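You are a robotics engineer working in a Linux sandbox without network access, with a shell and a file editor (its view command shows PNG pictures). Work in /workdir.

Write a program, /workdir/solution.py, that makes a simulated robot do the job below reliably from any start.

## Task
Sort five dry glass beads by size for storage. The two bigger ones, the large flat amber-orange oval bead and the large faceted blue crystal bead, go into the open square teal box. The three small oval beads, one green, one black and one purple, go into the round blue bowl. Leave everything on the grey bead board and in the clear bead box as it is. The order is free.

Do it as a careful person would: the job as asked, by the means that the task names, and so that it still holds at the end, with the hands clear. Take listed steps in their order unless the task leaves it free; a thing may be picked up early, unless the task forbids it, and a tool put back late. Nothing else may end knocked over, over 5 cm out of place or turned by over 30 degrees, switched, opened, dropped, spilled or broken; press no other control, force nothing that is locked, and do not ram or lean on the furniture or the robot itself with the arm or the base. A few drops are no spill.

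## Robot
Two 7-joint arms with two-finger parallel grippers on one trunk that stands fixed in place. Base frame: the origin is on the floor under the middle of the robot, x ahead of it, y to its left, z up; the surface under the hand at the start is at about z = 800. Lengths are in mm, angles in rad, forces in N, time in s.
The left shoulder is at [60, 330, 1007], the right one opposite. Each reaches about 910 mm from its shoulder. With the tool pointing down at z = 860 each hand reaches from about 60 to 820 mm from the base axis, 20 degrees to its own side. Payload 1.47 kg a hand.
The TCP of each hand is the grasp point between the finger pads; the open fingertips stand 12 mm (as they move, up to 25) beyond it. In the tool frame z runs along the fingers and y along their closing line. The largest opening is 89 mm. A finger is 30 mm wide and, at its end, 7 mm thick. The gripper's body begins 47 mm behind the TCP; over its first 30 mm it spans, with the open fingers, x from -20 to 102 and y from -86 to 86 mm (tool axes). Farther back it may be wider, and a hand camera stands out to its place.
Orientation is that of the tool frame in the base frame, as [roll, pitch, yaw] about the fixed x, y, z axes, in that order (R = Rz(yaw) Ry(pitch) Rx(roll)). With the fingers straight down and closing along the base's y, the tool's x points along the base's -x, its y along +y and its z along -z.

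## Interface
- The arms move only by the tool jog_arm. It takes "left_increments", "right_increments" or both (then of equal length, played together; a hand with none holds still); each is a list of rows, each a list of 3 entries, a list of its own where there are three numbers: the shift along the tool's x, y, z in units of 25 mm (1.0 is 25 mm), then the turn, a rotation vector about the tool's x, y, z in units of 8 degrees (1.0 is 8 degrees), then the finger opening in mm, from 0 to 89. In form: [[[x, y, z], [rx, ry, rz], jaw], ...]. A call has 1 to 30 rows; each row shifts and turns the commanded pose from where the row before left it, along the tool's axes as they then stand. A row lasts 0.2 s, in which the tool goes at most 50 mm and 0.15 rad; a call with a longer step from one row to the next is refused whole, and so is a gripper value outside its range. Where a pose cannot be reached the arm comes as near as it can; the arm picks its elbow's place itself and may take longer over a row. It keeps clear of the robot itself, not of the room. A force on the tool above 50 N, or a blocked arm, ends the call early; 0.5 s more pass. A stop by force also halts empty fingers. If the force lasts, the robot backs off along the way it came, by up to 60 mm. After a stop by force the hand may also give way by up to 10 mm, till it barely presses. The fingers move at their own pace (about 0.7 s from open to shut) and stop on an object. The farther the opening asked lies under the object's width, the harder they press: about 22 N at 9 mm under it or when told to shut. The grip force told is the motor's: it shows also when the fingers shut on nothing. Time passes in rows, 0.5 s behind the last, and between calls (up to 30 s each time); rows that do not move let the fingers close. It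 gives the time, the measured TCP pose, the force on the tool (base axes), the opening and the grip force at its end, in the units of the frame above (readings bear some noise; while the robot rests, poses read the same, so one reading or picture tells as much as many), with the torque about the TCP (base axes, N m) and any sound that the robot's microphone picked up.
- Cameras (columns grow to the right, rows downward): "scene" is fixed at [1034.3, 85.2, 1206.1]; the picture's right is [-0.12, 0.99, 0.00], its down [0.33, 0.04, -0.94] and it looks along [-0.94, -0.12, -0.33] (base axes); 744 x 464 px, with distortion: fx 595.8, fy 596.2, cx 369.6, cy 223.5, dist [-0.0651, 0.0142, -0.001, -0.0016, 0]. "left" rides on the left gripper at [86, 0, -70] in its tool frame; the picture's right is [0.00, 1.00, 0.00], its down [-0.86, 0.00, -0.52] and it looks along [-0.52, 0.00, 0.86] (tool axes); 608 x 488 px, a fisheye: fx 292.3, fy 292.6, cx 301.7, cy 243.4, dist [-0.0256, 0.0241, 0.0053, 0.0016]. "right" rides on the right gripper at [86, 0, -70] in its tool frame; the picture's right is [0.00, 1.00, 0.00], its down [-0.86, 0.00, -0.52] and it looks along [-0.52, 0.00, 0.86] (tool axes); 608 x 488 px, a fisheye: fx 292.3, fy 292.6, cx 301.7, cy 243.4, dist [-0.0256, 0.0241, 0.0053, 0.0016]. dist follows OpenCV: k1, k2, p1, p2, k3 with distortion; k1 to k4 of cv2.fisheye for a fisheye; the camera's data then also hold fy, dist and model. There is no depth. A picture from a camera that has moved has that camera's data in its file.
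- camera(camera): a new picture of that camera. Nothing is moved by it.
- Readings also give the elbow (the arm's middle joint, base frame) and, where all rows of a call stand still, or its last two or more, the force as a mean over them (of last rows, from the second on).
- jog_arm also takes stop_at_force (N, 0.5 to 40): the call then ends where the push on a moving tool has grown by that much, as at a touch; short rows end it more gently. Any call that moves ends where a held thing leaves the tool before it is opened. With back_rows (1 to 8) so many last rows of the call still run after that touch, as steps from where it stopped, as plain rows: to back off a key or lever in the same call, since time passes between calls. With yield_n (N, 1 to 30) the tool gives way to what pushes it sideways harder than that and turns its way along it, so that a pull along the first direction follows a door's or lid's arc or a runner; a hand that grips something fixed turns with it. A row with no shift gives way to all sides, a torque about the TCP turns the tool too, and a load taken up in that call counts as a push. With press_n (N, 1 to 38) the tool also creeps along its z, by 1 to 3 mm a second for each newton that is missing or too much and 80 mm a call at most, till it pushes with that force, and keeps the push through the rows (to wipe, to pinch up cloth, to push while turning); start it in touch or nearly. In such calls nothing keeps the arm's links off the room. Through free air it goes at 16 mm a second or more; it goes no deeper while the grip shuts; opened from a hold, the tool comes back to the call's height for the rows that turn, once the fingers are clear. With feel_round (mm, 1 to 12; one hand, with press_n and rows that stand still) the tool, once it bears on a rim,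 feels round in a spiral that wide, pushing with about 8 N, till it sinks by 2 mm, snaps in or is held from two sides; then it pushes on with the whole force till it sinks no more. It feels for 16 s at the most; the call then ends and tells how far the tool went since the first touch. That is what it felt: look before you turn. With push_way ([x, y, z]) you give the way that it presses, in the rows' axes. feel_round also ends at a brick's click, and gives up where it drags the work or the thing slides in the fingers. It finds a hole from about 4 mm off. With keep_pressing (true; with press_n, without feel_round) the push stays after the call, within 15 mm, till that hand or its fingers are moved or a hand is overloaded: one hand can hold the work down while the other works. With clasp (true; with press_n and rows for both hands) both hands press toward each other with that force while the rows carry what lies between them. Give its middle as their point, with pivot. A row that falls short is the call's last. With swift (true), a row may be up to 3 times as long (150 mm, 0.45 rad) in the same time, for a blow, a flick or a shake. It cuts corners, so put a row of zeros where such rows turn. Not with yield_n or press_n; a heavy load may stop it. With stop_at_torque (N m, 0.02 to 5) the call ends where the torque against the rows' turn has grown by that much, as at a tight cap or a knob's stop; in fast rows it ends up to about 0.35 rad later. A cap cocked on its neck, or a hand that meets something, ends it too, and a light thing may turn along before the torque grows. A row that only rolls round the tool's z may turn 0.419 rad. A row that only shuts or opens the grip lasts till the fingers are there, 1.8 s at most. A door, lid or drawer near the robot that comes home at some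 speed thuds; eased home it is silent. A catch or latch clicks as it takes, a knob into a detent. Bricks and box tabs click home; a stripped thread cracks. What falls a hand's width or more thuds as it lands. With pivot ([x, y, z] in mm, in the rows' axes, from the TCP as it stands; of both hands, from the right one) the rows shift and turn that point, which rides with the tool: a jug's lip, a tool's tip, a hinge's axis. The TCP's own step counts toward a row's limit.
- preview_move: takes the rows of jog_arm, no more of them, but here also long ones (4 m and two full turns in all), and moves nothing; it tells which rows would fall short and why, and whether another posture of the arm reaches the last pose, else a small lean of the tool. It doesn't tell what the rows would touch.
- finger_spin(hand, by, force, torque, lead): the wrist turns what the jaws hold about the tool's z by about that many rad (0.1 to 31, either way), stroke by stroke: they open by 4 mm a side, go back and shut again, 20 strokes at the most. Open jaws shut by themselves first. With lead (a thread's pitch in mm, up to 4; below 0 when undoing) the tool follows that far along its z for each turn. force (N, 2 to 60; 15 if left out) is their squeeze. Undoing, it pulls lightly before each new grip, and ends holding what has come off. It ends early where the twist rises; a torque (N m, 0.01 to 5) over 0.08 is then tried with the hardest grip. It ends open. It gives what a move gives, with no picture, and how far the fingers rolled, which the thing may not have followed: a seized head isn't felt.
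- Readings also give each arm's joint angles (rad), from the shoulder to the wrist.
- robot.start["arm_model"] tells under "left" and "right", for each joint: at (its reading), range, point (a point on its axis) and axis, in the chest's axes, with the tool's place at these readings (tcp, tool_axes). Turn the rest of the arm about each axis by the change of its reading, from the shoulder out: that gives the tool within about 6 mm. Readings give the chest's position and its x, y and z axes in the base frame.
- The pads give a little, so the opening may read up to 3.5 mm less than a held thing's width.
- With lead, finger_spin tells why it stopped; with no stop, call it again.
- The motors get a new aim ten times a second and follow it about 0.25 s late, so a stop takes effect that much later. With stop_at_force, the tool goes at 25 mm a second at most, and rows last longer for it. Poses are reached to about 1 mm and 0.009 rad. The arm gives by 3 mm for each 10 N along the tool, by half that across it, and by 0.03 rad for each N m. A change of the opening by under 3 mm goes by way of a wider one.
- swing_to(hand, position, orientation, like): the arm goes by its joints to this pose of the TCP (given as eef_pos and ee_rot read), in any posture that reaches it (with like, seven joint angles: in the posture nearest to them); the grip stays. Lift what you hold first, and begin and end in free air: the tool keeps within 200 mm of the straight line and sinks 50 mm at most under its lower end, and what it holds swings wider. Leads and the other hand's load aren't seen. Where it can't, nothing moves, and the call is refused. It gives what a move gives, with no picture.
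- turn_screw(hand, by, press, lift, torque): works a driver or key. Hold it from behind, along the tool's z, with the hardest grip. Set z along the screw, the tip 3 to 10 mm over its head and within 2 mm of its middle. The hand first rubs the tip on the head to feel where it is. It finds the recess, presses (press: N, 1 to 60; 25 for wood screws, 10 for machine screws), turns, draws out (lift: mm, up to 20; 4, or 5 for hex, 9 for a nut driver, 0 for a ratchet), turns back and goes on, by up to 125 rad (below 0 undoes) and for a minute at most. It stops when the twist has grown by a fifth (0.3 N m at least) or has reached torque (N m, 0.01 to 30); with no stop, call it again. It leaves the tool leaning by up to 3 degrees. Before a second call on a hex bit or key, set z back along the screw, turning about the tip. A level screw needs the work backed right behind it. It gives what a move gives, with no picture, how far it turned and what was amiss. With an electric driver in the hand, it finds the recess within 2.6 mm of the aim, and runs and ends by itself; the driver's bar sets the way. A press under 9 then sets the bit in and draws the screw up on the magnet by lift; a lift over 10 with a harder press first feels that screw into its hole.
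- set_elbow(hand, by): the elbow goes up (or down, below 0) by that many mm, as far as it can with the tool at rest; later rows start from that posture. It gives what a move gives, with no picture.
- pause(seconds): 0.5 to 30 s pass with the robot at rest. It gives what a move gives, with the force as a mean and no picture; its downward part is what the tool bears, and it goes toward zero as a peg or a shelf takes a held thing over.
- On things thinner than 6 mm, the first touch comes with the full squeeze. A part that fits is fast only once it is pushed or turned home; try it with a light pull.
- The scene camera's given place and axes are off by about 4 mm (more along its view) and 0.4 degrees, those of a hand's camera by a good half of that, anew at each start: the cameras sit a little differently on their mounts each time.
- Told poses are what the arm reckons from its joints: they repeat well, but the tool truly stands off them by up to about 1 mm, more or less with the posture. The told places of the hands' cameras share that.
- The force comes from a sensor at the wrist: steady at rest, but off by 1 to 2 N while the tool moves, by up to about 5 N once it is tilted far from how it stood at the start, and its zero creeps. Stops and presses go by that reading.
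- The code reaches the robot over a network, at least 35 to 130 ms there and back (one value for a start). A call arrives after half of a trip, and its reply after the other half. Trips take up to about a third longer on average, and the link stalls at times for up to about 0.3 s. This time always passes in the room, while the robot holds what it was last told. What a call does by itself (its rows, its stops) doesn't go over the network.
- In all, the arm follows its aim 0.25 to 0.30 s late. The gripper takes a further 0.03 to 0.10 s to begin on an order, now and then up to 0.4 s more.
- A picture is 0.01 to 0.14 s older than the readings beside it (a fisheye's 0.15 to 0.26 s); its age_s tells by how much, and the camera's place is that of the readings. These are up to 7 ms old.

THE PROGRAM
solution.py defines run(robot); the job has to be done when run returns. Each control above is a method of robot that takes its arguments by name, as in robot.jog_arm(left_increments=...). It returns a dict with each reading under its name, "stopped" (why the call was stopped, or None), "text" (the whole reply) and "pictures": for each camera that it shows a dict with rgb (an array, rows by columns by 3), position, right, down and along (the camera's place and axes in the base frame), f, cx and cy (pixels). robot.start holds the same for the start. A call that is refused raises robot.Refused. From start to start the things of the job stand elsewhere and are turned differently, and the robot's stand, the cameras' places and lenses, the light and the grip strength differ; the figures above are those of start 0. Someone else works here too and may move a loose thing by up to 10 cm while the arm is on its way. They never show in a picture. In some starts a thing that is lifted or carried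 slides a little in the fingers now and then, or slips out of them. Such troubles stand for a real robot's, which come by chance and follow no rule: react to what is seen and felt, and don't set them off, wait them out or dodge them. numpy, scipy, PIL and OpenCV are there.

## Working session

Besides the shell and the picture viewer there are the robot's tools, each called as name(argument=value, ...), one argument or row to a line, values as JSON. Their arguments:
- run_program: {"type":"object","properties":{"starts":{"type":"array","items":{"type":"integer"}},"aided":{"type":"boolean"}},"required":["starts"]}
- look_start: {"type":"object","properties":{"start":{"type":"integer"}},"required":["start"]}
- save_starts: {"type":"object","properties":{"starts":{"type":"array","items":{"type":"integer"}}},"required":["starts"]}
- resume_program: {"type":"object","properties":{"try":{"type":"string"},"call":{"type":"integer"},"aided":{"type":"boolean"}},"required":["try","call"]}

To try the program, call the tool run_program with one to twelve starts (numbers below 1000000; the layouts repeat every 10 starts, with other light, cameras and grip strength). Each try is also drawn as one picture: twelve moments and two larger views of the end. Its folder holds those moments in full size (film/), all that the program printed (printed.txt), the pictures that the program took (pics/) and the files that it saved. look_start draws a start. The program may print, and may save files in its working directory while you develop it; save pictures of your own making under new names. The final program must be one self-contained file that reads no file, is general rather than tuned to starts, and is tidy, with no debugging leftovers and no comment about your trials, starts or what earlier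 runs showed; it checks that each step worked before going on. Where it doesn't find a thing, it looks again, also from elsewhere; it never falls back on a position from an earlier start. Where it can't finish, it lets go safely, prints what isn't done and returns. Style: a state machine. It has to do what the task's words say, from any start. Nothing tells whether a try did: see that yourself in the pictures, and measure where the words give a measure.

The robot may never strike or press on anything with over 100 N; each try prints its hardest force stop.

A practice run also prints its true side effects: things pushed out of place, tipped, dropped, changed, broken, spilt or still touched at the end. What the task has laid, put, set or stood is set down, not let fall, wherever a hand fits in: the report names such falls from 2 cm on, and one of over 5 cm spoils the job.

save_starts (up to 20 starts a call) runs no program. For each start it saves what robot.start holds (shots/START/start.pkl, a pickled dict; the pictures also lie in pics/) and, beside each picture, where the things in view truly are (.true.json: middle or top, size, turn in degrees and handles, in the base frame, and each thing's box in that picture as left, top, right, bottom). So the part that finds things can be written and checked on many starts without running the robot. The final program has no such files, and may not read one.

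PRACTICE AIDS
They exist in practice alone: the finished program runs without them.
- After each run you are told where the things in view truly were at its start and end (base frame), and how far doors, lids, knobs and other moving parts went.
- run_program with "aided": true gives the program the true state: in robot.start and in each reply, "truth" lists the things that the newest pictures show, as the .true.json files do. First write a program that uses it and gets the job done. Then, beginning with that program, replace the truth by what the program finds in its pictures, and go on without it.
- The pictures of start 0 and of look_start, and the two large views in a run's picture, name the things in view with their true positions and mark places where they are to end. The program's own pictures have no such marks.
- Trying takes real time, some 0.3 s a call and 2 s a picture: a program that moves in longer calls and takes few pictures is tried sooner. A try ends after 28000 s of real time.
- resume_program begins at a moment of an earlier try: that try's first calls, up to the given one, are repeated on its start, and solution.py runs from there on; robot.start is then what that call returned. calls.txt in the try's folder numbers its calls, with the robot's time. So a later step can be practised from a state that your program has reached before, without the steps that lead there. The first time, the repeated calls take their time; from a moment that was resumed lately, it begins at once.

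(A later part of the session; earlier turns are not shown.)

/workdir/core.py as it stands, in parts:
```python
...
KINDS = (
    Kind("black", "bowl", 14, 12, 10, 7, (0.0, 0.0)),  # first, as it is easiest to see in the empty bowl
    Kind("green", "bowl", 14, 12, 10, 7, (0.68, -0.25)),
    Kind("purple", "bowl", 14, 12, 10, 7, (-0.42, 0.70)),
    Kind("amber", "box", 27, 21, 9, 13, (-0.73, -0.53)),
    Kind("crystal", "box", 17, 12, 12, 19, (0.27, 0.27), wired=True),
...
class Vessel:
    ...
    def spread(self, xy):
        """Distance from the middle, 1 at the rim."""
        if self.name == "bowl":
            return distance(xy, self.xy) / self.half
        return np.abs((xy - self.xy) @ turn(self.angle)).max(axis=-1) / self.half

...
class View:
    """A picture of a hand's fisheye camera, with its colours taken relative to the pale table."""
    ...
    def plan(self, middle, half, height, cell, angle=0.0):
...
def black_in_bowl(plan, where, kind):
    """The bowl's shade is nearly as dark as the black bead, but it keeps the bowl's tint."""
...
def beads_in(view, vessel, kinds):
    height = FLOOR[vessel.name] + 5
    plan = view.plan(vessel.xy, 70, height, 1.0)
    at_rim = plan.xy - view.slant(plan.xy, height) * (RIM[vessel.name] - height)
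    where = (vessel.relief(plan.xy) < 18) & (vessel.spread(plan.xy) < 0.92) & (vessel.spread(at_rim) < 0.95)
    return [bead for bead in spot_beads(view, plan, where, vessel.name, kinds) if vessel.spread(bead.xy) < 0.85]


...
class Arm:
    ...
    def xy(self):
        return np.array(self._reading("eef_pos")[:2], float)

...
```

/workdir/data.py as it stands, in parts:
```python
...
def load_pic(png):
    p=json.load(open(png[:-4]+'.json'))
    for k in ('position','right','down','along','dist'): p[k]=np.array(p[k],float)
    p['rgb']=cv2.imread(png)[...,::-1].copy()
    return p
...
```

```bash
cd /workdir && sed -n 800,1132p core.py; cat devtail.py inject.py
```

```text
        gap = replace(vessel, xy=vessel.xy + PUSH * way).gap(bead.xy)
        bare = world.ground.share_around(vessel.xy + np.outer((1, -1), way) * (vessel.half + 25))
        return min(gap, 20) + bare @ (12, 6)

    count = 4 if vessel.name == "box" else 24
    return max((ahead(vessel.angle + math.tau * i / count) for i in range(count)), key=worth)


def plan_route(world, start, end, goal):
    """A waypoint that keeps a carried bead over bare table: off the board, the edge and the other vessel."""
    waypoints = (start + end) / 2 + lattice((140, 140), 20.0).reshape(-1, 2)
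    cost = np.zeros(len(waypoints))
    for point in (start, end):
        path = point + np.linspace(0, 1, 40)[:, None, None] * (waypoints - point)
        risk = 1 - world.ground.share_around(path)
        for vessel in world.vessels.values():
            risk = np.where(vessel.spread(path) < 1.4, float(vessel.name != goal), risk)
        cost += distance(waypoints, point) * (1 + 4 * risk.mean(axis=0))
    return waypoints[np.argmin(cost + 0.01 * distance(waypoints, (start + end) / 2))]


# ---------------------------------------------------------------- the state machine

class State(Enum):
    SURVEY = auto()
    CHOOSE = auto()
    SEARCH = auto()
    AIM = auto()
    MAKE_ROOM = auto()
    GRASP = auto()
    CARRY = auto()
    LINE_UP = auto()
    SET_DOWN = auto()
    CHECK = auto()
    PUT_BACK = auto()
    VERIFY = auto()
    FINISH = auto()
    DONE = auto()


class Sorter:
    """Each state is the method of its name, which returns the next state."""

    def __init__(self, robot):
        self.robot = robot
        self.world = World()
        self.arms = (Arm(robot, "right"), Arm(robot, "left"))
        self.kind = None            # the bead in work
        self.spot = None            # where the fingers go down next
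        self.picked_at = None
        self.last_trace = None      # where the bead in work was last seen or held
        self.table_z = TABLE        # as last felt
        self.misses = []            # the spots at which a grasp came to nothing
        self.blocked = 0            # set-downs of this bead that met something early
        self.tries, self.pushes = Counter(), Counter()
        self.stored = set()
        self.verifications = 0

    def run(self):
        state, refusals = State.SURVEY, 0
        while state is not State.DONE:
            try:
                state = getattr(self, state.name.lower())()
            except self.robot.Refused as reason:
                print(f"The robot refused a call: {reason}")
                refusals += 1
                if refusals > 4:
                    break
                state = State.PUT_BACK if self.arm.holds() else State.CHOOSE if refusals < 3 else State.FINISH
        for kind in KINDS:
            if kind not in self.stored:
                print(f"Not done: the {kind.name} bead was not seen in the {kind.goal}.")
        if len(self.stored) == len(KINDS):
            print("Done: the three small beads are in the bowl and the two big ones in the box.")

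    # ---- helpers

    def look(self, arm):
        wanted = [k for k in KINDS if k not in self.stored and (k.name not in self.world.beads or k is self.kind)]
        if arm.holds():
            wanted = [k for k in wanted if k is not self.kind]
        picture = self.robot.camera(camera=arm.hand)["pictures"][arm.hand]
        self.world.take_in(arm.hand, picture, arm.opening, wanted)

    def use_arm_for(self, *places):
        """Takes the arm and the posture that reach these places, and gets the other arm out of the way."""
        def overreach(arm):
            return max(arm.overreach(place) for place in places)

        if overreach(self.arm) > -30:
            self.arm = min(self.arms, key=overreach)
        for other in self.arms:
            if other is not self.arm:
                other.park()
        crossing = overreach(self.arm) > -25 or self.arm.fell_short and not self.arm.crossing
        if crossing != self.arm.crossing or self.arm.fell_short:
            self.arm.take_posture(crossing)

    def look_at(self, xy, z, heading):
        """Looks with the camera a little short of a place, so that the fingers do not hide it."""
        self.arm.travel(xy + 26 * ahead(heading), z, heading, OPEN)
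        self.look(self.arm)

    def look_into(self, name, kinds):
        """Looks into a vessel, from up to three sides, and returns those of the beads that show in it."""
        shown = set()
        sides = sorted(self.arm.side * np.radians([10, 90, 170]), key=lambda h: abs(h - self.arm.heading))
        for heading in [self.arm.heading] + sides[1:]:
            self.look_at(self.world.vessels[name].xy, HOVER_Z, heading)
            shown |= {k for k in kinds if k.name in self.world.fresh and self.world.beads[k.name].place == name}
            if len(shown) == len(kinds):
                break
        return shown

    def failed_headings(self, bead):
        return [spot.heading for spot in self.misses if distance(spot.xy, bead.xy) < 14]

    def crowding(self):
        """The vessel that stands close by the bead in work and may still be pushed away, if there is one."""
        bead = self.world.beads[self.kind.name]
        close = [v for v in self.world.vessels.values() if v.gap(bead.xy) < 25 and self.pushes[v.name] < MAX_PUSHES]
        return min(close, key=lambda v: v.gap(bead.xy), default=None) if bead.place == "table" else None

    def lost(self):
        """The bead is not where it was thought to be."""
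        bead = self.world.beads.get(self.kind.name)
        self.last_trace = bead.xy if bead else self.arm.xy
        self.world.forget(self.kind.name)
        return State.CHOOSE

    # ---- states

    def survey(self):
        """Each hand looks over its side of the table from two places."""
        for arm in self.arms:
            arm.go_to_lookout()
        for arm in self.arms:
            self.look(arm)
            arm.travel((560.0, 150.0 * arm.side), SURVEY_Z, 0.0, OPEN)
            self.look(arm)
        return State.CHOOSE

    def choose(self):
        waiting = [k for k in KINDS if k not in self.stored and self.tries[k] < MAX_TRIES]
        if not waiting:
            return State.VERIFY
        if self.kind not in waiting:
            self.kind, self.last_trace = waiting[0], None
        bead, vessel = self.world.beads.get(self.kind.name), self.world.vessels.get(self.kind.goal)
        if not (bead and vessel):
            return State.SEARCH
        self.tries[self.kind] += 1
        self.use_arm_for(bead.xy, vessel.xy)
        return State.CHECK if bead.place == self.kind.goal else State.AIM

    def search(self):
        """Looks round the bead's last trace, then round the vessels, then over the whole table."""
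        world = self.world
        trace = AREA_MIDDLE if self.last_trace is None else self.last_trace
        views = [] if self.last_trace is None else [(trace, SEARCH_Z, 10), (trace, SURVEY_Z, 100)]
        lookouts = np.array([(370.0, 0.0), (540.0, 0.0), (420.0, -270.0), (420.0, 270.0)])
        views += [(xy, SURVEY_Z, 0) for xy in sorted(lookouts, key=lambda xy: distance(xy, trace))]
        views += [(v.xy, SEARCH_Z, side) for v in world.vessels.values() for side in (10, 90, 170)]
        views += [(np.array([x, y]), SEARCH_Z, 10) for y in (-380, -200, 0, 200, 380) for x in (330.0, 470.0, 610.0)]
        for xy, z, side in views:
            self.use_arm_for(xy)
            self.look_at(xy, z, self.arm.side * math.radians(side))
            if self.kind.name in world.beads and self.kind.goal in world.vessels:
                return State.CHOOSE
        self.tries[self.kind] = MAX_TRIES
        return State.CHOOSE

    def aim(self):
        """Closes in on the bead until two near looks in a row show it at rest in the same place."""
        arm, world, name = self.arm, self.world, self.kind.name
        near = False
        for _ in range(6):
            before = world.beads[name]
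            spot = plan_grasp(world, arm, before, self.failed_headings(before))
            xy, heading = plan_view(world, arm, before, spot)
            if not arm.travel(xy, CARRY_Z if near else HOVER_Z, heading, spot.opening):
                return State.CHOOSE
            self.look(arm)
            if name not in world.fresh:
                self.misses.append(spot)
                return self.lost()
            bead = world.beads[name]
            if bead.place == self.kind.goal:
                return State.CHECK
            if near and distance(bead.xy, before.xy) < 4:
                failed = self.failed_headings(bead)
                self.spot = spot = plan_grasp(world, arm, bead, failed)
                hemmed_in = world.rest_height(spot.xy, spot.heading, spot.opening, 1.5, self.kind) > 3
                return State.MAKE_ROOM if (hemmed_in or len(failed) > 1) and self.crowding() else State.GRASP
            near = distance(bead.xy, before.xy) < 25
        return State.CHOOSE

    def make_room(self):
        """Slides a vessel a little away from the bead, with the edges of both fingers against its top."""
        arm, vessel = self.arm, self.crowding()
        way = plan_push(self.world, vessel, self.world.beads[self.kind.name])
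        start = vessel.xy - way * (vessel.half + 23)
        heading = math.atan2(way[1], way[0]) % (math.pi * arm.side)
        self.pushes[vessel.name] += 1
        if arm.travel(start, CARRY_Z, heading, 30.0):
            if not arm.lower(self.table_z + RIM[vessel.name] - 10 + fingertip(30.0)):
                arm.move(start + way * (PUSH + 9), step=3.0, stop_at_force=2 * TOUCH_FORCE)
                arm.move(arm.xy - 6 * way, step=3.0)
        self.world.mounts.forget(vessel.name)
        self.look_at(vessel.xy, HOVER_Z, heading)
        self.misses.clear()
        return State.CHOOSE

    def grasp(self):
        """Feels for the surface beside the bead, shuts just above it and lifts."""
        arm, spot = self.arm, self.spot
        if not arm.travel(spot.xy, CARRY_Z, spot.heading, spot.opening):
            return State.CHOOSE
        expected = self.table_z + spot.height + fingertip(spot.opening)
        self.misses.append(spot)
        arm.lower(expected - 5)
        if arm.z > expected + 2 + self.tries[self.kind]:
            return State.CHOOSE
        if spot.height == 0 and abs(arm.z - expected) < 2.5:
            self.table_z = arm.z - fingertip(spot.opening)
        arm.move(z=arm.z + 0.9 + fingertip(18.0) - fingertip(spot.opening))
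        if self.kind.wired:
            arm.nip()
        else:
            arm.grip(0)
        if not (arm.holds() and arm.opening < 2 * self.kind.radius + 4):
            arm.grip(spot.opening)
            return State.CHOOSE
        self.picked_at, self.blocked = self.misses.pop(), 0
        self.world.handled.add(self.kind)
        self.world.forget(self.kind.name)
        arm.move(z=CARRY_Z, step=10.0)
        return State.CARRY if arm.holds() else self.lost()

    def carry(self):
        """Takes the bead to its vessel, just over the height of the rims."""
        arm, world = self.arm, self.world
        heading = plan_set_down(world, arm, self.kind).heading
        end = world.vessels[self.kind.goal].xy + 20 * ahead(heading)
        waypoint = plan_route(world, arm.xy, end, self.kind.goal)
        for xy, facing in ((waypoint, (arm.heading + heading) / 2), (end, heading)):
            arm.travel(xy, CARRY_Z, facing, step=20.0)
            if not arm.holds():
                return self.lost()
        return State.LINE_UP

    def line_up(self):
        """Closes in on a spot in the vessel until two looks in a row show the vessel in the same place."""
        arm, world, goal = self.arm, self.world, self.kind.goal
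        around = [(50, 0), (120, 0), (-40, 0), (40, 110), (40, -110)]
        before = None
        for _ in range(12):
            self.look(arm)
            vessel = world.vessels[goal]
            if goal in world.fresh:
                self.spot = plan_set_down(world, arm, self.kind)
                xy, heading = self.spot.xy, self.spot.heading
                settled = before is not None and distance(vessel.xy, before) < 4
                before = vessel.xy
            elif around:
                xy, heading = vessel.xy + turn(arm.heading) @ around.pop(0), arm.heading
                settled, before = False, None
            else:
                break
            arrived = arm.travel(xy, CARRY_Z, heading, step=20.0)
            if not arm.holds():
                return self.lost()
            if settled and arrived:
                return State.SET_DOWN
        world.vessels.pop(goal)
        return State.PUT_BACK

    def set_down(self):
        """Lowers the bead to the vessel's floor and lets go, unless the hand meets something well above it."""
        arm = self.arm
        z = self.table_z + self.spot.height + fingertip(arm.opening)
        arm.lower(z)
        if arm.holds() and arm.z > z + 8:
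            self.blocked += 1
            arm.move(z=CARRY_Z, step=10.0)
            if not arm.holds():
                return self.lost()
            return State.LINE_UP if self.blocked < 4 else State.PUT_BACK
        arm.grip(self.spot.opening)
        arm.move(z=CARRY_Z + 8, step=10.0)
        self.world.mounts.forget(self.kind.goal)
        self.world.beads[self.kind.name] = Bead(self.kind, self.spot.xy, self.spot.heading, self.kind.goal, 0.0)
        return State.CHECK

    def check(self):
        if not self.look_into(self.kind.goal, [self.kind]):
            return State.CHOOSE if self.kind.name in self.world.fresh else self.lost()
        self.stored.add(self.kind)
        return State.CHOOSE

    def put_back(self):
        """Sets the held bead down where it was picked up."""
        arm, spot = self.arm, self.picked_at
        arm.travel(spot.xy, CARRY_Z, spot.heading, step=20.0)
        if arm.holds():
            arm.lower(self.table_z + spot.height + fingertip(arm.opening))
        arm.grip(spot.opening)
        arm.move(z=CARRY_Z, step=10.0)
        return self.lost()

    def verify(self):
        """Looks into both vessels once more; a bead that no longer shows there is taken up again."""
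        self.verifications += 1
        self.kind, complete = None, True
        for name in ("box", "bowl"):
            kinds = [k for k in self.stored if k.goal == name]
            if kinds and name in self.world.vessels:
                self.use_arm_for(self.world.vessels[name].xy)
                for kind in set(kinds) - self.look_into(name, kinds):
                    self.stored.remove(kind)
                    self.world.forget(kind.name)
                    complete = False
        return State.FINISH if complete or self.verifications > 2 else State.CHOOSE

    def finish(self):
        for arm in self.arms:
            arm.park()
        return State.DONE


def run(robot):
    Sorter(robot).run()


# ======== development wrapper
import json as _json, traceback as _tb
_JOB = ('faceted crystal bead', 'gift box', 'flat oval glass bead', 'oval bead', 'bead bowl')
class _Spy:
    def __init__(s, robot):
        s._r = robot; s.start = robot.start; s.Refused = robot.Refused; s.log = []; s.f = open('trace.txt', 'w'); s.state = ''; s.last = robot.start; s.n = 0
    def say(s, *a): print(*a, file=s.f, flush=True)
    def jog_arm(s, **kw):
        h = 'left' if 'left_increments' in kw else 'right'
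        s.n += 1
        s.last = L = s._r.jog_arm(**kw)
        ex = {k: v for k, v in L.items() if not k.startswith(('left', 'right', 'chest', 'stopped')) and k not in ('t', 'text', 'truth', 'pictures')}
        s.say(f'  {s.n} {h[0]} t={L["t"]}', L[h + '_eef_pos'], 'yaw', L[h + '_ee_rot'][2], 'w', L[h + '_gripper_width'], 'g', L[h + '_gripper_force'], 'q', ' '.join('%.1f' % v for v in L[h + '_joint angles']), 'F', L[h + '_ft_force'][2], (L['stopped'] or '')[:100].replace('the force on the tool changed by as much as was asked', 'TOUCH'), ex or '')
        return L
    def swing_to(s, **kw):
        s.n += 1; h = kw['hand']; s.last = L = s._r.swing_to(**kw)
        s.say(f'  {s.n} SWING {h[0]} t={L["t"]}', L[h + '_eef_pos'], L[h + '_ee_rot'], L[h + '_joint angles'], L[h + '_elbow'], L['stopped'])
        return L
    def camera(s, camera):
        s.n += 1
        r = s._r.camera(camera=camera)
        s.log.append(dict(tag=s.state, cam=camera, truth=[t for t in r.get('truth', []) if t['name'] in _JOB], jaw=s.last[camera + '_gripper_width'], t=s.last['t']))
        return r
_NAME = {'green': 'oval bead', 'black': 'oval bead', 'purple': 'oval bead', 'amber': 'flat oval glass bead', 'crystal': 'faceted crystal bead', 'bowl': 'bead bowl', 'box': 'gift box'}
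def run(robot):
    spy = _Spy(robot); S = Sorter(spy); seq = []
    def wrap(name):
        f = getattr(S, name)
        def g():
            spy.state = name; seq.append(name + (':' + S.kind.name[:2] if name == 'aim' else ''))
            spy.say('STATE', name, S.kind and S.kind.name, S.arm.hand, S.spot if name in ('grasp', 'set_down') else '')
            return f()
        setattr(S, name, g)
    for st in State:
        if st is not State.DONE: wrap(st.name.lower())
    look = S.look
    def look2(arm):
        look(arm); out = []
        for n in sorted(S.world.fresh):
            o = S.world.vessels.get(n) or S.world.beads[n]
            e = [distance(o.xy, t['centre'][:2]) for t in spy.log[-1]['truth'] if t['name'] == _NAME[n]]
            out.append(f'{n}{"@" + o.place if hasattr(o, "place") else ""}({o.xy[0]:.0f},{o.xy[1]:.0f}) s{o.score:.2f}' + (f' e{min(e):.1f}' if e else ''))
        spy.say(f'  {spy.n} LOOK', arm.hand[0], '; '.join(out))
    S.look = look2
    try:
        S.run()
    except Exception:
        spy.say(_tb.format_exc()); raise
    finally:
        spy.say('mounts', np.round(S.world.mounts.errors * np.tile([1, 1, 1, 57, 57, 57], 2), 2))
        spy.say('SEQ', ' '.join(seq).replace('grasp carry line_up set_down check choose', 'OK'))
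        _json.dump(spy.log, open('log.json', 'w'))

# ======== development: lets beads fall at random moments, and narrows the usual reach
_rng = np.random.default_rng(); _drops = Counter(); _plain = Arm._jog; _S = []
def _jog(self, rows, **options):
    kind = _S[0].kind
    moving = np.abs(rows[0][0][:2]).max() > 0.05
    if self.holds() and moving and not options and _drops[kind] < 2 and _rng.random() < 0.45:
        _drops[kind] += 1
        k = int(_rng.integers(0, len(rows)))
        rows = [[r[0], r[1], r[2] if i < k else self.opening + 10] for i, r in enumerate(rows[:k + 2])]
        _plain(self, rows); _plain(self, [[[0, 0, 0], [0, 0, 0], self.jaw]] * 3)
        self.robot.say('  DROPPED', kind.name)
        return False
    return _plain(self, rows, **options)
Arm._jog = _jog
_init = Sorter.__init__
def _init2(self, robot): _init(self, robot); _S.append(self)
Sorter.__init__ = _init2
_over = Arm.overreach
Arm.overreach = lambda self, xy: _over(self, xy) + 35
```

```bash
cd /workdir && cat eval_near.py; cat data.py; cat black_show.py; cat eval_all.py; ls runs; python3 -c "
import json,glob
f=sorted(glob.glob('runs/012*/log.json'))[0]
print(f); print(json.load(open(f))[3])"; nproc
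```

```text
# features of all table candidates (true and false) with cached vessel fits
import sys,glob,pickle
from multiprocessing import Pool
from data import *; import core; from core import *
cv2.setNumThreads(1)
NAME={'green':'oval bead','black':'oval bead','purple':'oval bead','amber':'flat oval glass bead','crystal':'faceted crystal bead','bowl':'bead bowl','box':'gift box'}
def job(f):
    G=Ground(); out=[]; known={}; V={}
    for it in run_items(f):
        v=View(load_pic(it['png']),it['jaw'],np.zeros(6)); G.add(v)
        for t in it['truth']:
            known.setdefault(t['name'],[]).append(t['centre'][:2])
            if t['name'] in('bead bowl','gift box'):
                n='bowl' if 'bowl' in t['name'] else 'box'; V[n]=Vessel(n,np.array(t['centre'][:2],float),np.radians([x for k,x in t.items() if 'turn' in k][0]),1)
        if not V: continue
        plan=v.overview(5.,1.); clear=v.clear_of(V.values(),plan.xy,5.); bare=G.share_around(plan.xy); gap=np.min([s.gap(plan.xy) for s in V.values()],axis=0)
        eg=even_ground(plan,-1.7); enc=G.is_enclosed(plan.xy)
        even,shown=mean_over(eg,plan.valid&clear,ring(12,24)); ee=mean_over(eg&enc,plan.valid&clear,ring(12,24))[0]; e2=mean_over(eg&enc,plan.valid&clear,ring(12,34))[0]
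        for b in spot_beads(v,plan,clear&(gap<110)&(bare<=0.55),'table',KINDS):
            i=peak(-distance(plan.xy,b.xy)); err=min([distance(b.xy,c) for c in known.get(NAME[b.kind.name],[])]+[999])
            out.append((err<12,b.kind.name,it['png'][5:].replace('/pics',''),b.xy.round(),*np.round([b.score,gap[i],bare[i],even[i],ee[i],e2[i],shown[i],enc[i],v.grain(b.xy)],2).tolist()))
    return out
if __name__=='__main__':
    fs=[f for p in sys.argv[1:] for f in sorted(glob.glob(p)) if os.path.exists(f+'/log.json')]
    with Pool(2) as P: R=sum(P.map(job,fs,1),[])
    pickle.dump(R,open('evalnear.pkl','wb'))
    print('score gap bare even ee e2 shown enc grain')
    T=[r for r in R if r[0]]; F=[r for r in R if not r[0] and r[4]>.5]; print(len(T),len(F))
    for r in sorted(T,key=lambda r:r[8])[:28]: print(*r)
    for r in sorted(F,key=lambda r:-r[8])[:28]: print(*r)
import json,glob,pickle,os
import numpy as np, cv2
JOB=('faceted crystal bead','gift box','flat oval glass bead','oval bead','bead bowl')
def load_pic(png):
    p=json.load(open(png[:-4]+'.json'))
    for k in ('position','right','down','along','dist'): p[k]=np.array(p[k],float)
    p['rgb']=cv2.imread(png)[...,::-1].copy()
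    return p
def run_items(folder):
    log=json.load(open(folder+'/log.json'))
    pngs=[f for f in sorted(glob.glob(folder+'/pics/*.png')) if not os.path.basename(f).startswith('000')]
    assert len(pngs)==len(log),(folder,len(pngs),len(log))
    for f,e in zip(pngs,log):
        assert e['cam'] in f
        yield dict(e,png=f)
def shot_items(cams=('left','right')):
    for d in sorted(glob.glob('shots/*'),key=lambda s:int(s.split('/')[1])):
        T={}
        for c in ('scene','left','right'):
            for t in json.load(open(f'{d}/pics/000_{c}.true.json'))['things']:
                if t['name'] in JOB: T[(t['name'],tuple(t['centre']))]=t
        for c in cams:
            yield dict(tag='start',cam=c,truth=list(T.values()),jaw=89,png=f'{d}/pics/000_{c}.png')
def all_runs(pat='runs/*'):
    for f in sorted(glob.glob(pat)):
        if os.path.exists(f+'/log.json'):
            yield from run_items(f)
import pickle,sys
from data import *; from core import *
R=pickle.load(open('bowlviews.pkl','rb')); out=[]
for r in R:
    for P,g,pu in r['beads']:
        if g<0.25 and pu<0.25:
            v=View(load_pic(r['png']),r['jaw'],np.zeros(6)); pl=v.plan(P,20,12.,.4)
            if pl.valid[distance(pl.xy,P)<9].mean()<.99 or r['bowl'].spread(P-v.slant(P,12.)*29)>0.9: continue
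            f=[b for b in beads_in(v,r['bowl'],KINDS[:3]) if b.kind.name=='black' and distance(b.xy,P)<9]
            G=pl.light+(pl.a-pl.b)/3; rgb=np.exp(np.dstack([G+pl.b,G,G-pl.a]))
            im=cv2.resize(np.clip(rgb*600,0,255).astype(np.uint8),(110,110)); s=f[0].score if f else 0
            cv2.putText(im,'%.2f %s'%(s,r['png'][5:].replace('_start','/').replace('/pics','')[:10]),(1,10),0,0.35,(0,0,255),1); out.append((s,im))
out.sort(key=lambda o:o[0]); print(len(out),np.percentile([o[0] for o in out],[5,10,20,30,50]))
ims=[o[1] for o in out[:128]]
while len(ims)%16: ims.append(ims[0]*0)
cv2.imwrite('view/m1.png',np.vstack([np.hstack(ims[i:i+16]) for i in range(0,len(ims),16)]))
# replays every run and lists every vessel fit and bead candidate that is off
import sys,glob,pickle
from multiprocessing import Pool
from data import *; import core; from core import *
cv2.setNumThreads(1)
NAME={'green':'oval bead','black':'oval bead','purple':'oval bead','amber':'flat oval glass bead','crystal':'faceted crystal bead','bowl':'bead bowl','box':'gift box'}
def job(f):
    W=World(); out=[]; cur={}
    bot=beads_on_table; note=World._note_vessel
    def b2(*a):
        r=bot(*a); cur['beads']=r; return r
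    core.beads_on_table=b2
    def n2(hand,view,v): cur[v.name]=v; note(W,hand,view,v)
    W._note_vessel=n2
    known={}
    for it in run_items(f):
        W.take_in(it['cam'],load_pic(it['png']),it['jaw'],KINDS)
        for t in it['truth']: known.setdefault(t['name'],[]).append(t['centre'][:2])
        def err(n,xy,allk=False):
            return min([distance(xy,c) for c in (known.get(NAME[n],[]) if allk else [t['centre'][:2] for t in it['truth'] if t['name']==NAME[n]])]+[999])
        for n in('bowl','box'): out.append(('v',n,it['png'],cur[n].score,err(n,cur[n].xy,True),n in W.fresh,cur[n].xy))
        for b in cur['beads']: out.append(('b',b.kind.name,it['png'],b.score,err(b.kind.name,b.xy,True),it['tag'],b.xy))
    core.beads_on_table=bot
    return out
if __name__=='__main__':
    fs=[f for p in sys.argv[1:] for f in sorted(glob.glob(p)) if os.path.exists(f+'/log.json')]
    with Pool(2) as P: R=sum(P.map(job,fs,1),[])
    pickle.dump(R,open('evalall.pkl','wb'))
    for n in('bowl','box'):
        g=[r for r in R if r[1]==n]
        print(n,'good',sum(r[4]<12 and r[3]>.5 for r in g),np.percentile([r[3] for r in g if r[4]<12 and r[3]>.3],[5,25,50,75]).round(2),'bad',[(r[2][5:].replace('/pics',''),round(r[3],2),round(r[4]),r[5]) for r in sorted(g,key=lambda r:-r[3]) if r[4]>=12][:8])
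    B=[r for r in R if r[0]=='b']; print('beads good',sum(r[4]<14 for r in B))
    for r in sorted(B,key=lambda r:-r[3]):
        if r[4]>=14: print('  false',r[1],r[2][5:],round(r[3],2),round(r[4]),r[5],r[6].round())
002_start0
003_start1
003_start2
003_start3
003_start4
003_start5
004_start6
004_start7
004_start8
005_start10
005_start16
005_start17
005_start9
006_start16
006_start9
007_start11
007_start12
007_start13
007_start14
007_start15
007_start16
007_start18
008_start12
009_start11
009_start12
010_start11
010_start12
011_start20
011_start22
011_start23
011_start25
011_start26
012_start21
012_start24
012_start25
012_start27
012_start28
012_start29
runs/012_start21/log.json
{'tag': 'survey', 'cam': 'left', 'truth': [{'name': 'faceted crystal bead', 'centre': [491.0, 224.0, 807.0], 'size': [25.0, 22.0, 12.0], 'yaw': 36.0, 'tilt': 6, 'foot_top_z': [799.0, 814.0]}, {'name': 'gift box', 'centre': [305.0, 223.0, 816.0], 'size': [81.0, 81.0, 32.0], 'yaw': -143.0, 'tilt': 0, 'foot_top_z': [800.0, 832.0]}, {'name': 'flat oval glass bead', 'centre': [421.0, 221.0, 804.0], 'size': [27.0, 21.0, 9.0], 'yaw': 99.0, 'tilt': 0, 'foot_top_z': [800.0, 809.0]}, {'name': 'oval bead', 'centre': [461.0, -134.0, 805.0], 'size': [14.0, 12.0, 10.0], 'yaw': 139.0, 'tilt': 0, 'foot_top_z': [800.0, 810.0]}, {'name': 'bead bowl', 'centre': [359.0, 66.0, 821.0], 'size': [100.0, 98.0, 41.0], 'yaw': 179.0, 'tilt': 0, 'foot_top_z': [800.0, 841.0]}, {'name': 'oval bead', 'centre': [397.0, -122.0, 805.0], 'size': [14.0, 12.0, 10.0], 'yaw': -96.0, 'tilt': 0, 'foot_top_z': [800.0, 810.0]}, {'name': 'oval bead', 'centre': [447.0, -288.0, 805.0], 'size': [14.0, 12.0, 10.0], 'yaw': -27.0, 'tilt': 0, 'foot_top_z': [800.0, 810.0]}], 'jaw': 88.9, 't': 11.1}
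2
```

```bash
cd /workdir && sed -i "s/np.radians(\[x for k,x in t.items() if 'turn' in k\]\[0\])/np.radians(t['yaw'])/" eval_near.py && time python3 eval_near.py 'runs/007*' 'runs/01[12]*' && python3 black_show.py
```

```text
< truncated: earlier output is in /tmp/bash_jobs.1000/6c5ac88c05f6/stdout >

True amber 011_start25/266_right.png [639. -42.] 1.0 5.55 0.37 0.06 0.06 0.1 0.6 1.0 0.67
True amber 011_start25/264_right.png [637. -41.] 1.0 3.71 0.42 0.07 0.07 0.1 0.6 1.0 0.72
True amber 011_start25/281_right.png [637. -46.] 1.0 16.96 0.42 0.08 0.08 0.12 0.66 1.0 0.77
True amber 012_start24/003_right.png [383. 189.] 1.0 58.28 0.12 0.49 0.11 0.16 1.0 0.0 2.72
True green 012_start24/102_right.png [586. -18.] 1.0 32.04 0.27 0.14 0.14 0.15 0.65 0.0 0.88
True green 012_start24/112_right.png [586. -15.] 1.0 30.29 0.27 0.14 0.14 0.2 0.83 0.0 0.75
True green 012_start24/107_right.png [584. -17.] 1.0 30.04 0.3 0.15 0.15 0.08 0.7 1.0 0.68
True green 012_start24/115_right.png [587. -14.] 0.97 31.0 0.27 0.17 0.17 0.27 0.72 0.0 0.68
True crystal 007_start16/003_right.png [470. 195.] 0.87 73.5 0.12 0.8 0.18 0.23 1.0 0.0 2.96
True crystal 011_start26/003_right.png [469. 200.] 1.0 77.62 0.12 0.75 0.19 0.24 0.92 0.0 3.02
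True amber 011_start25/255_right.png [634. -43.] 1.0 0.96 0.46 0.2 0.2 0.23 0.73 1.0 0.72
True green 012_start24/126_right.png [580. -10.] 1.0 22.91 0.39 0.23 0.23 0.25 0.69 1.0 0.84
True green 012_start24/104_right.png [584. -16.] 1.0 29.58 0.29 0.24 0.24 0.23 0.82 1.0 0.74
True amber 007_start14/005_right.png [384. 177.] 1.0 48.27 0.17 0.57 0.25 0.32 0.98 0.0 2.62
True green 012_start24/060_right.png [578. -17.] 1.0 -5.73 0.34 0.25 0.25 0.22 0.55 1.0 0.68
False black 007_start13/095_right.png [451.  32.] 0.56 8.0 0.1 0.71 0.71 0.8 0.74 1.0 0.53
False black 007_start13/097_right.png [451.  31.] 0.8 6.95 0.12 0.71 0.71 0.8 0.72 1.0 0.53
False amber 011_start22/028_right.png [ 645. -108.] 0.58 54.73 0.59 0.53 0.51 0.51 0.94 1.0 2.47
False black 007_start15/158_left.png [660. -66.] 0.85 30.25 0.22 0.54 0.46 0.49 0.54 1.0 0.95
False amber 011_start23/007_left.png [600. -66.] 0.51 56.87 0.4 0.49 0.44 0.66 0.66 1.0 2.6
False amber 011_start22/146_right.png [ 644. -105.] 0.53 51.96 0.57 0.47 0.43 0.5 0.94 1.0 2.24
False amber 012_start28/003_right.png [452.  48.] 0.58 -4.8 -0.0 0.35 0.35 0.55 0.41 1.0 1.83
False amber 007_start18/003_right.png [448.  49.] 0.59 -2.56 0.0 0.3 0.3 0.51 0.46 1.0 1.82
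False black 012_start27/030_right.png [604. -63.] 0.54 80.3 0.29 0.26 0.25 0.42 1.0 1.0 0.62
False black 012_start28/020_right.png [552. -19.] 0.78 75.81 0.27 0.24 0.24 0.41 1.0 1.0 0.51
False black 012_start25/088_right.png [652. -67.] 0.91 20.07 0.33 0.23 0.22 0.34 0.96 1.0 1.04
False black 011_start23/141_left.png [600. 156.] 0.84 71.54 0.36 0.16 0.13 0.23 1.0 0.0 0.84
False black 011_start25/182_right.png [659. -63.] 0.65 27.34 0.17 0.22 0.13 0.27 0.54 1.0 0.73
False black 012_start25/071_right.png [658. -63.] 0.98 24.74 0.21 0.24 0.13 0.29 0.58 1.0 0.96
False black 012_start27/030_right.png [601.  -3.] 0.53 49.48 0.12 0.19 0.13 0.24 1.0 0.0 0.6
False black 012_start27/149_right.png [304.  43.] 0.7 53.91 0.26 0.36 0.08 0.2 1.0 0.0 0.79
False black 011_start25/255_right.png [649. -29.] 0.61 17.92 0.09 0.21 0.07 0.12 1.0 0.0 0.66
False black 012_start21/151_left.png [253. 161.] 0.76 39.82 0.05 0.49 0.06 0.12 1.0 0.0 1.09
False black 012_start25/106_right.png [651. -61.] 1.0 17.32 0.13 0.08 0.06 0.22 0.9 1.0 0.6
False black 011_start25/255_right.png [650. -49.] 0.56 15.95 0.09 0.11 0.03 0.12 1.0 1.0 0.72
False black 012_start28/020_right.png [619.  -3.] 0.87 111.21 0.0 0.1 0.03 0.07 0.65 0.0 0.55
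False amber 011_start25/300_right.png [643. -55.] 0.61 25.42 0.3 0.02 0.02 0.15 0.58 1.0 0.66
False black 012_start25/014_right.png [721. -52.] 0.7 87.74 0.0 0.02 0.01 0.15 0.63 0.0 0.84
False black 007_start14/028_right.png [623.  48.] 0.89 55.47 0.0 0.21 0.0 0.0 1.0 0.0 0.65
False black 007_start14/070_right.png [624.  50.] 0.88 57.53 0.0 0.33 -0.0 -0.0 0.88 0.0 0.64
False crystal 011_start20/003_right.png [409. 211.] 0.87 88.79 0.0 0.85 0.0 -0.0 1.0 0.0 2.96
False black 011_start20/006_right.png [623. 154.] 0.76 93.27 -0.0 0.36 0.0 -0.0 1.0 0.0 2.34
False black 011_start20/089_left.png [240. 184.] 0.82 100.4 0.0 0.08 0.0 0.04 1.0 0.0 1.86
Still running in the background as job /tmp/bash_jobs.1000/6c5ac88c05f6 (pid 4383).
real	9m32.694s
user	17m5.019s
sys	0m9.446s
```

```bash
cd /workdir && head -20 /tmp/bash_jobs.1000/6c5ac88c05f6/stdout; sleep 45; tail -2 /tmp/bash_jobs.1000/6c5ac88c05f6/stdout; cat /tmp/bash_jobs.1000/6c5ac88c05f6/rc
```

```text
score gap bare even ee e2 shown enc grain
93 45
True amber 011_start20/003_right.png [359. 180.] 1.0 45.76 0.0 0.94 -0.0 0.0 0.5 0.0 2.62
True amber 011_start25/251_right.png [642. -43.] 0.71 8.57 0.26 0.0 -0.0 0.01 0.57 1.0 0.77
True amber 011_start25/253_right.png [642. -44.] 0.67 8.53 0.26 0.0 -0.0 0.0 0.57 1.0 0.62
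True amber 011_start25/277_right.png [639. -44.] 1.0 18.99 0.32 0.0 0.0 0.02 0.6 1.0 0.71
True amber 011_start25/285_right.png [640. -44.] 0.91 19.78 0.32 0.0 -0.0 0.0 0.54 1.0 0.64
True amber 011_start25/291_right.png [638. -45.] 1.0 17.63 0.37 0.0 0.0 0.03 0.62 1.0 0.7
True amber 011_start25/293_right.png [639. -44.] 1.0 18.14 0.37 -0.0 0.0 0.0 0.54 1.0 0.64
True amber 011_start25/298_right.png [640. -46.] 0.94 20.43 0.32 0.0 0.0 0.04 0.58 1.0 0.72
True amber 011_start25/302_right.png [641. -49.] 0.55 21.96 0.32 0.0 0.0 0.05 0.55 1.0 0.66
True amber 011_start25/283_right.png [639. -46.] 1.0 19.75 0.32 0.02 0.02 0.06 0.59 1.0 0.71
True amber 011_start25/327_left.png [635. -50.] 1.0 16.66 0.41 0.03 0.03 0.11 0.66 1.0 2.13
True green 012_start24/053_left.png [584. -19.] 0.63 0.63 0.2 0.03 0.03 0.07 0.57 1.0 0.72
True amber 011_start25/262_right.png [638. -45.] 1.0 4.51 0.37 0.04 0.04 0.08 0.66 1.0 1.04
True amber 011_start25/266_right.png [639. -42.] 1.0 5.55 0.37 0.06 0.06 0.1 0.6 1.0 0.67
True amber 011_start25/264_right.png [637. -41.] 1.0 3.71 0.42 0.07 0.07 0.1 0.6 1.0 0.72
True amber 011_start25/281_right.png [637. -46.] 1.0 16.96 0.42 0.08 0.08 0.12 0.66 1.0 0.77
True amber 012_start24/003_right.png [383. 189.] 1.0 58.28 0.12 0.49 0.11 0.16 1.0 0.0 2.72
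True green 012_start24/102_right.png [586. -18.] 1.0 32.04 0.27 0.14 0.14 0.15 0.65 0.0 0.88
False black 011_start20/089_left.png [240. 184.] 0.82 100.4 0.0 0.08 0.0 0.04 1.0 0.0 1.86
448 [0.         0.         0.78674123 0.94076192 1.        ]
0
```

```bash
cd /workdir && cp view/m1.png view/bl.png && cat > crop_near.py <<'E'
import pickle
from data import *; from core import *
R=pickle.load(open('evalnear.pkl','rb'))
F=[r for r in R if not r[0] and r[4]>.55 and r[1]=='black']
ims=[]
for r in F:
    png='runs/'+r[2].replace('/','/pics/'); v=View(load_pic(png),30,np.zeros(6)); pl=v.plan(r[3],50,5.,.5)
    G=pl.light+(pl.a-pl.b)/3; rgb=np.exp(np.dstack([G+pl.b,G,G-pl.a]))
    im=np.clip(rgb**.7*240,0,255).astype(np.uint8).copy()
    cv2.putText(im,'%.2f g%.0f b%.2f'%(r[4],r[5],r[6]),(1,12),0,0.45,(0,0,255),1); cv2.putText(im,r[2][:18],(1,195),0,0.45,(0,0,255),1); cv2.circle(im,(100,100),24,(0,255,0),1); ims.append(im)
while len(ims)%7: ims.append(ims[0]*0)
cv2.imwrite('view/m1.png',np.vstack([np.hstack(ims[i:i+7]) for i in range(0,len(ims),7)]))
E
python3 crop_near.py
```

```text
(no output)
```

View /workdir/view/bl.png

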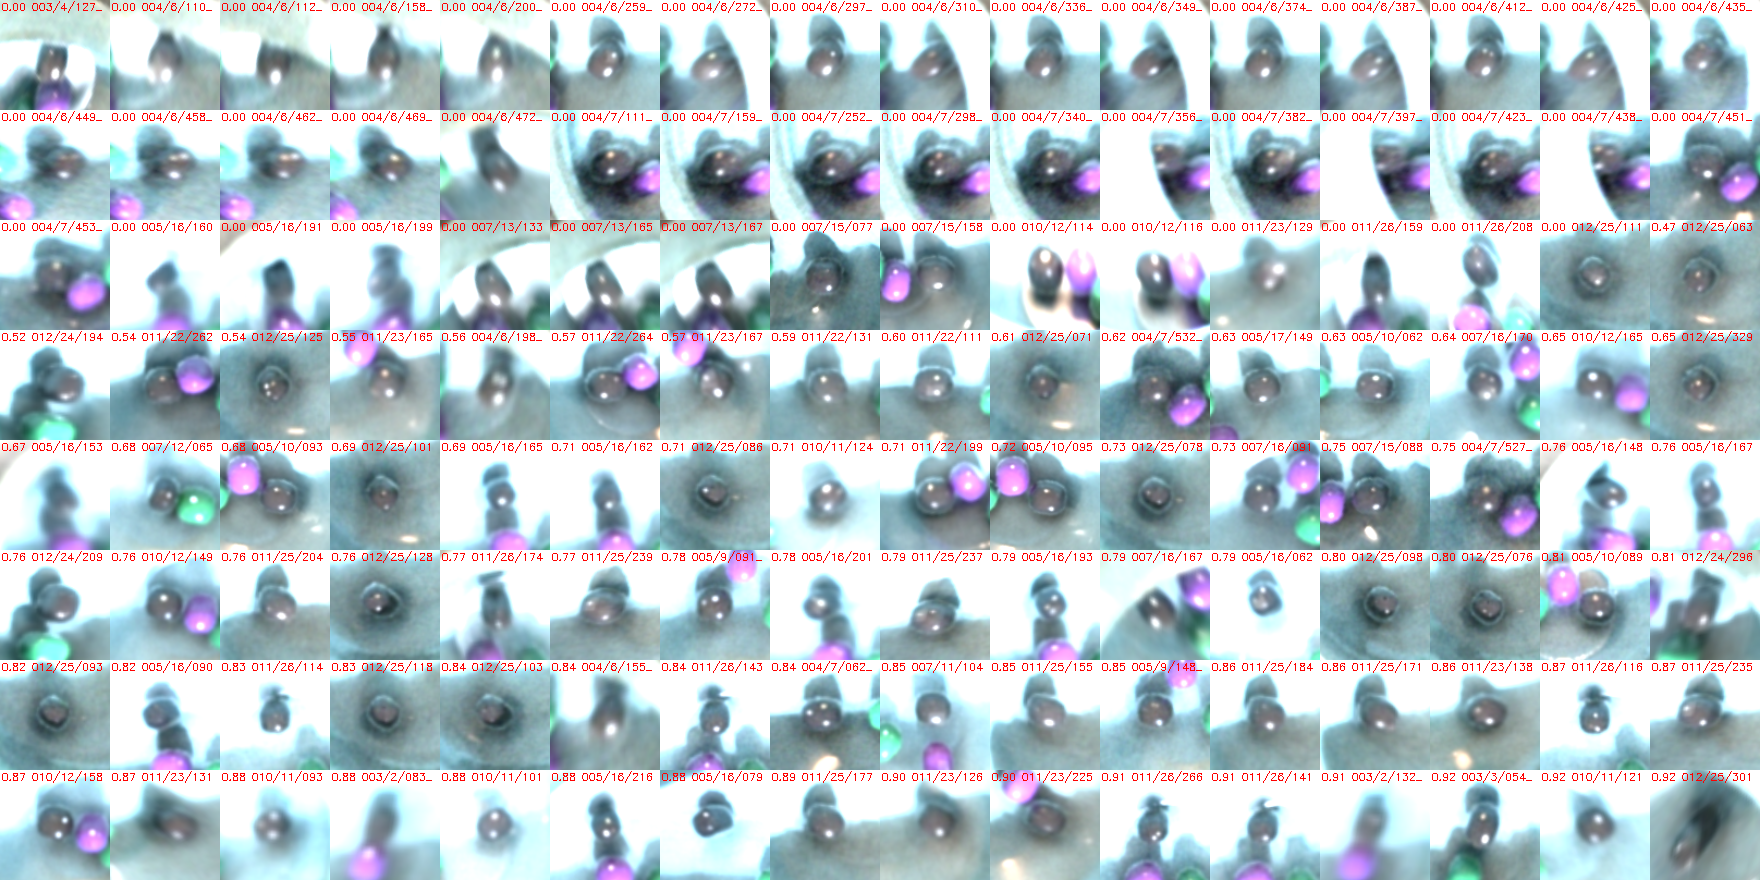

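View /workdir/view/m1.png

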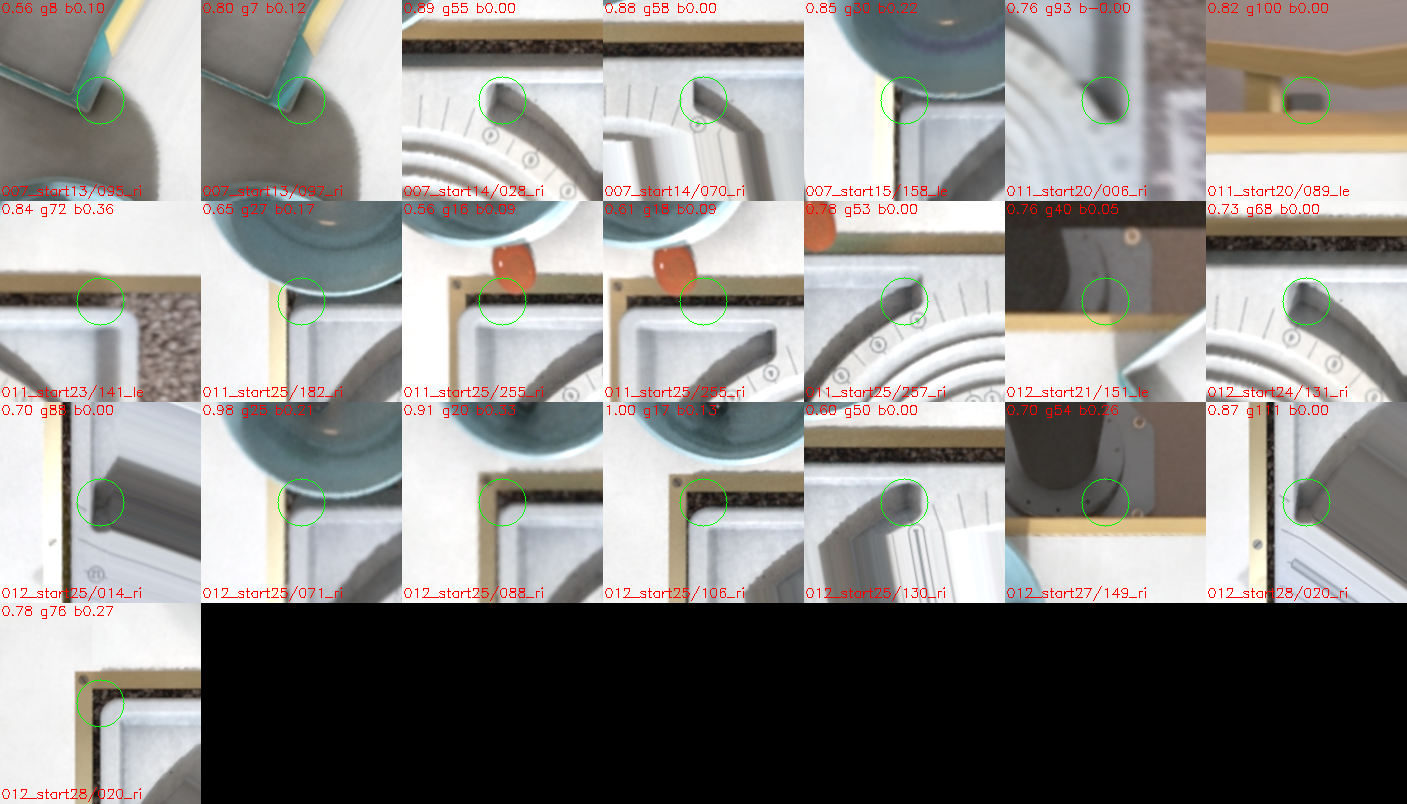

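```bash
cd /workdir && python3 - <<'E'
import pickle
from data import *; from core import *
R=pickle.load(open('evalnear.pkl','rb'))
print('score gap bare even ee e2 shown enc grain')
for r in R:
    if r[0] and r[1]=='black': print(*r)
R=pickle.load(open('bowlviews.pkl','rb'))
for r in R:
    if any(k in r['png'] for k in ('004_start6/pics/259','004_start7/pics/111','007_start15/pics/077','012_start25/pics/111','007_start15/pics/158','010_start12/pics/114','005_start16/pics/160','011_start26/pics/159','007_start13/pics/133')):
        v=View(load_pic(r['png']),r['jaw'],np.zeros(6))
        print(r['png'],r['bowl'].xy,[(P.round(),round(g,2),round(p,2)) for P,g,p in r['beads']],[(b.kind.name,b.xy.round(),round(b.score,2)) for b in beads_in(v,r['bowl'],KINDS[:3])])
        plan=v.plan(r['bowl'].xy,70,12.,1.); b=black_in_bowl(plan,r['bowl'].spread(plan.xy)<.7,KINDS[0]); print('    ',b.xy,b.score)
E
```

```text
score gap bare even ee e2 shown enc grain
True black 012_start24/115_right.png [575. -15.] 0.59 20.53 0.42 0.39 0.39 0.41 0.6 1.0 0.64
runs/004_start6/pics/259_right.png [415.  82.] [(array([409.,  69.]), np.float64(1.04), np.float32(0.0)), (array([410.,  94.]), np.float64(0.0), np.float32(0.01)), (array([426.,  71.]), np.float64(0.0), np.float32(0.95))] [('green', array([413.,  69.]), 1.0), ('purple', array([432.,  69.]), 1.0), ('black', array([422.,  73.]), 1.0)]
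     [422.  73.] 1.0
runs/004_start7/pics/111_left.png [369.  -41.2] [(array([369., -29.]), np.float64(1.17), np.float32(0.01)), (array([370., -55.]), np.float64(0.0), np.float32(0.05)), (array([377., -42.]), np.float64(0.0), np.float32(1.1))] [('green', array([369., -25.]), 1.0), ('purple', array([376., -39.]), 1.0), ('black', array([379., -49.]), 1.0)]
     [378.  -48.2] 1.0
runs/005_start16/pics/160_left.png [415.   88.1] [(array([421.,  99.]), np.float64(1.08), np.float32(0.0)), (array([397.,  77.]), np.float64(0.0), np.float32(0.0)), (array([416.,  80.]), np.float64(0.0), np.float32(0.99))] [('green', array([421.,  98.]), 1.0), ('purple', array([417.,  80.]), 1.0), ('black', array([407.,  79.]), 0.57)]
     [410.   80.1] 0.8639913201332092
runs/007_start13/pics/133_left.png [529.   18.4] [(array([537.,  31.]), np.float64(1.06), np.float32(0.0)), (array([521.,  11.]), np.float64(0.0), np.float32(0.0)), (array([540.,  10.]), np.float64(0.0), np.float32(0.84))] [('black', array([542.,  17.]), 1.0)]
     [542.   17.4] 1.0
runs/007_start15/pics/077_right.png [585.6 -45.7] [(array([584., -55.]), np.float64(1.2), np.float32(0.0)), (array([587., -29.]), np.float64(0.02), np.float32(0.03))] [('green', array([585., -55.]), 1.0), ('black', array([595., -60.]), 0.62)]
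     [594.6 -59.7] 0.6221562027931213
runs/007_start15/pics/158_left.png [582.2 -46. ] [(array([580., -55.]), np.float64(1.17), np.float32(0.0)), (array([583., -29.]), np.float64(0.0), np.float32(0.01)), (array([585., -45.]), np.float64(0.6), np.float32(1.08))] [('green', array([581., -54.]), 1.0), ('purple', array([587., -43.]), 1.0)]
     [589.2 -49. ] 0.6724306344985962
runs/010_start12/pics/114_right.png [445.   52.1] [(array([453.,  65.]), np.float64(0.84), np.float32(0.0)), (array([442.,  41.]), np.float64(0.0), np.float32(0.05)), (array([445.,  55.]), np.float64(0.22), np.float32(1.08))] [('green', array([451.,  65.]), 0.96), ('purple', array([440.,  54.]), 1.0), ('black', array([455.,  55.]), 1.0)]
     [454.   55.1] 1.0
runs/011_start26/pics/159_left.png [420.   83.8] [(array([430.,  92.]), np.float64(1.04), np.float32(0.0)), (array([407.,  78.]), np.float64(0.0), np.float32(0.0)), (array([427.,  74.]), np.float64(0.0), np.float32(0.87))] [('green', array([433.,  93.]), 1.0), ('purple', array([429.,  75.]), 1.0), ('black', array([419.,  77.]), 0.9)]
     [421.   77.8] 1.0
runs/012_start25/pics/111_right.png [584.9 -45.1] [(array([573., -38.]), np.float64(1.15), np.float32(0.0)), (array([604., -55.]), np.float64(0.02), np.float32(0.0))] [('green', array([575., -38.]), 1.0)]
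     [563.9 -41.1] 0.2702818214893341
```

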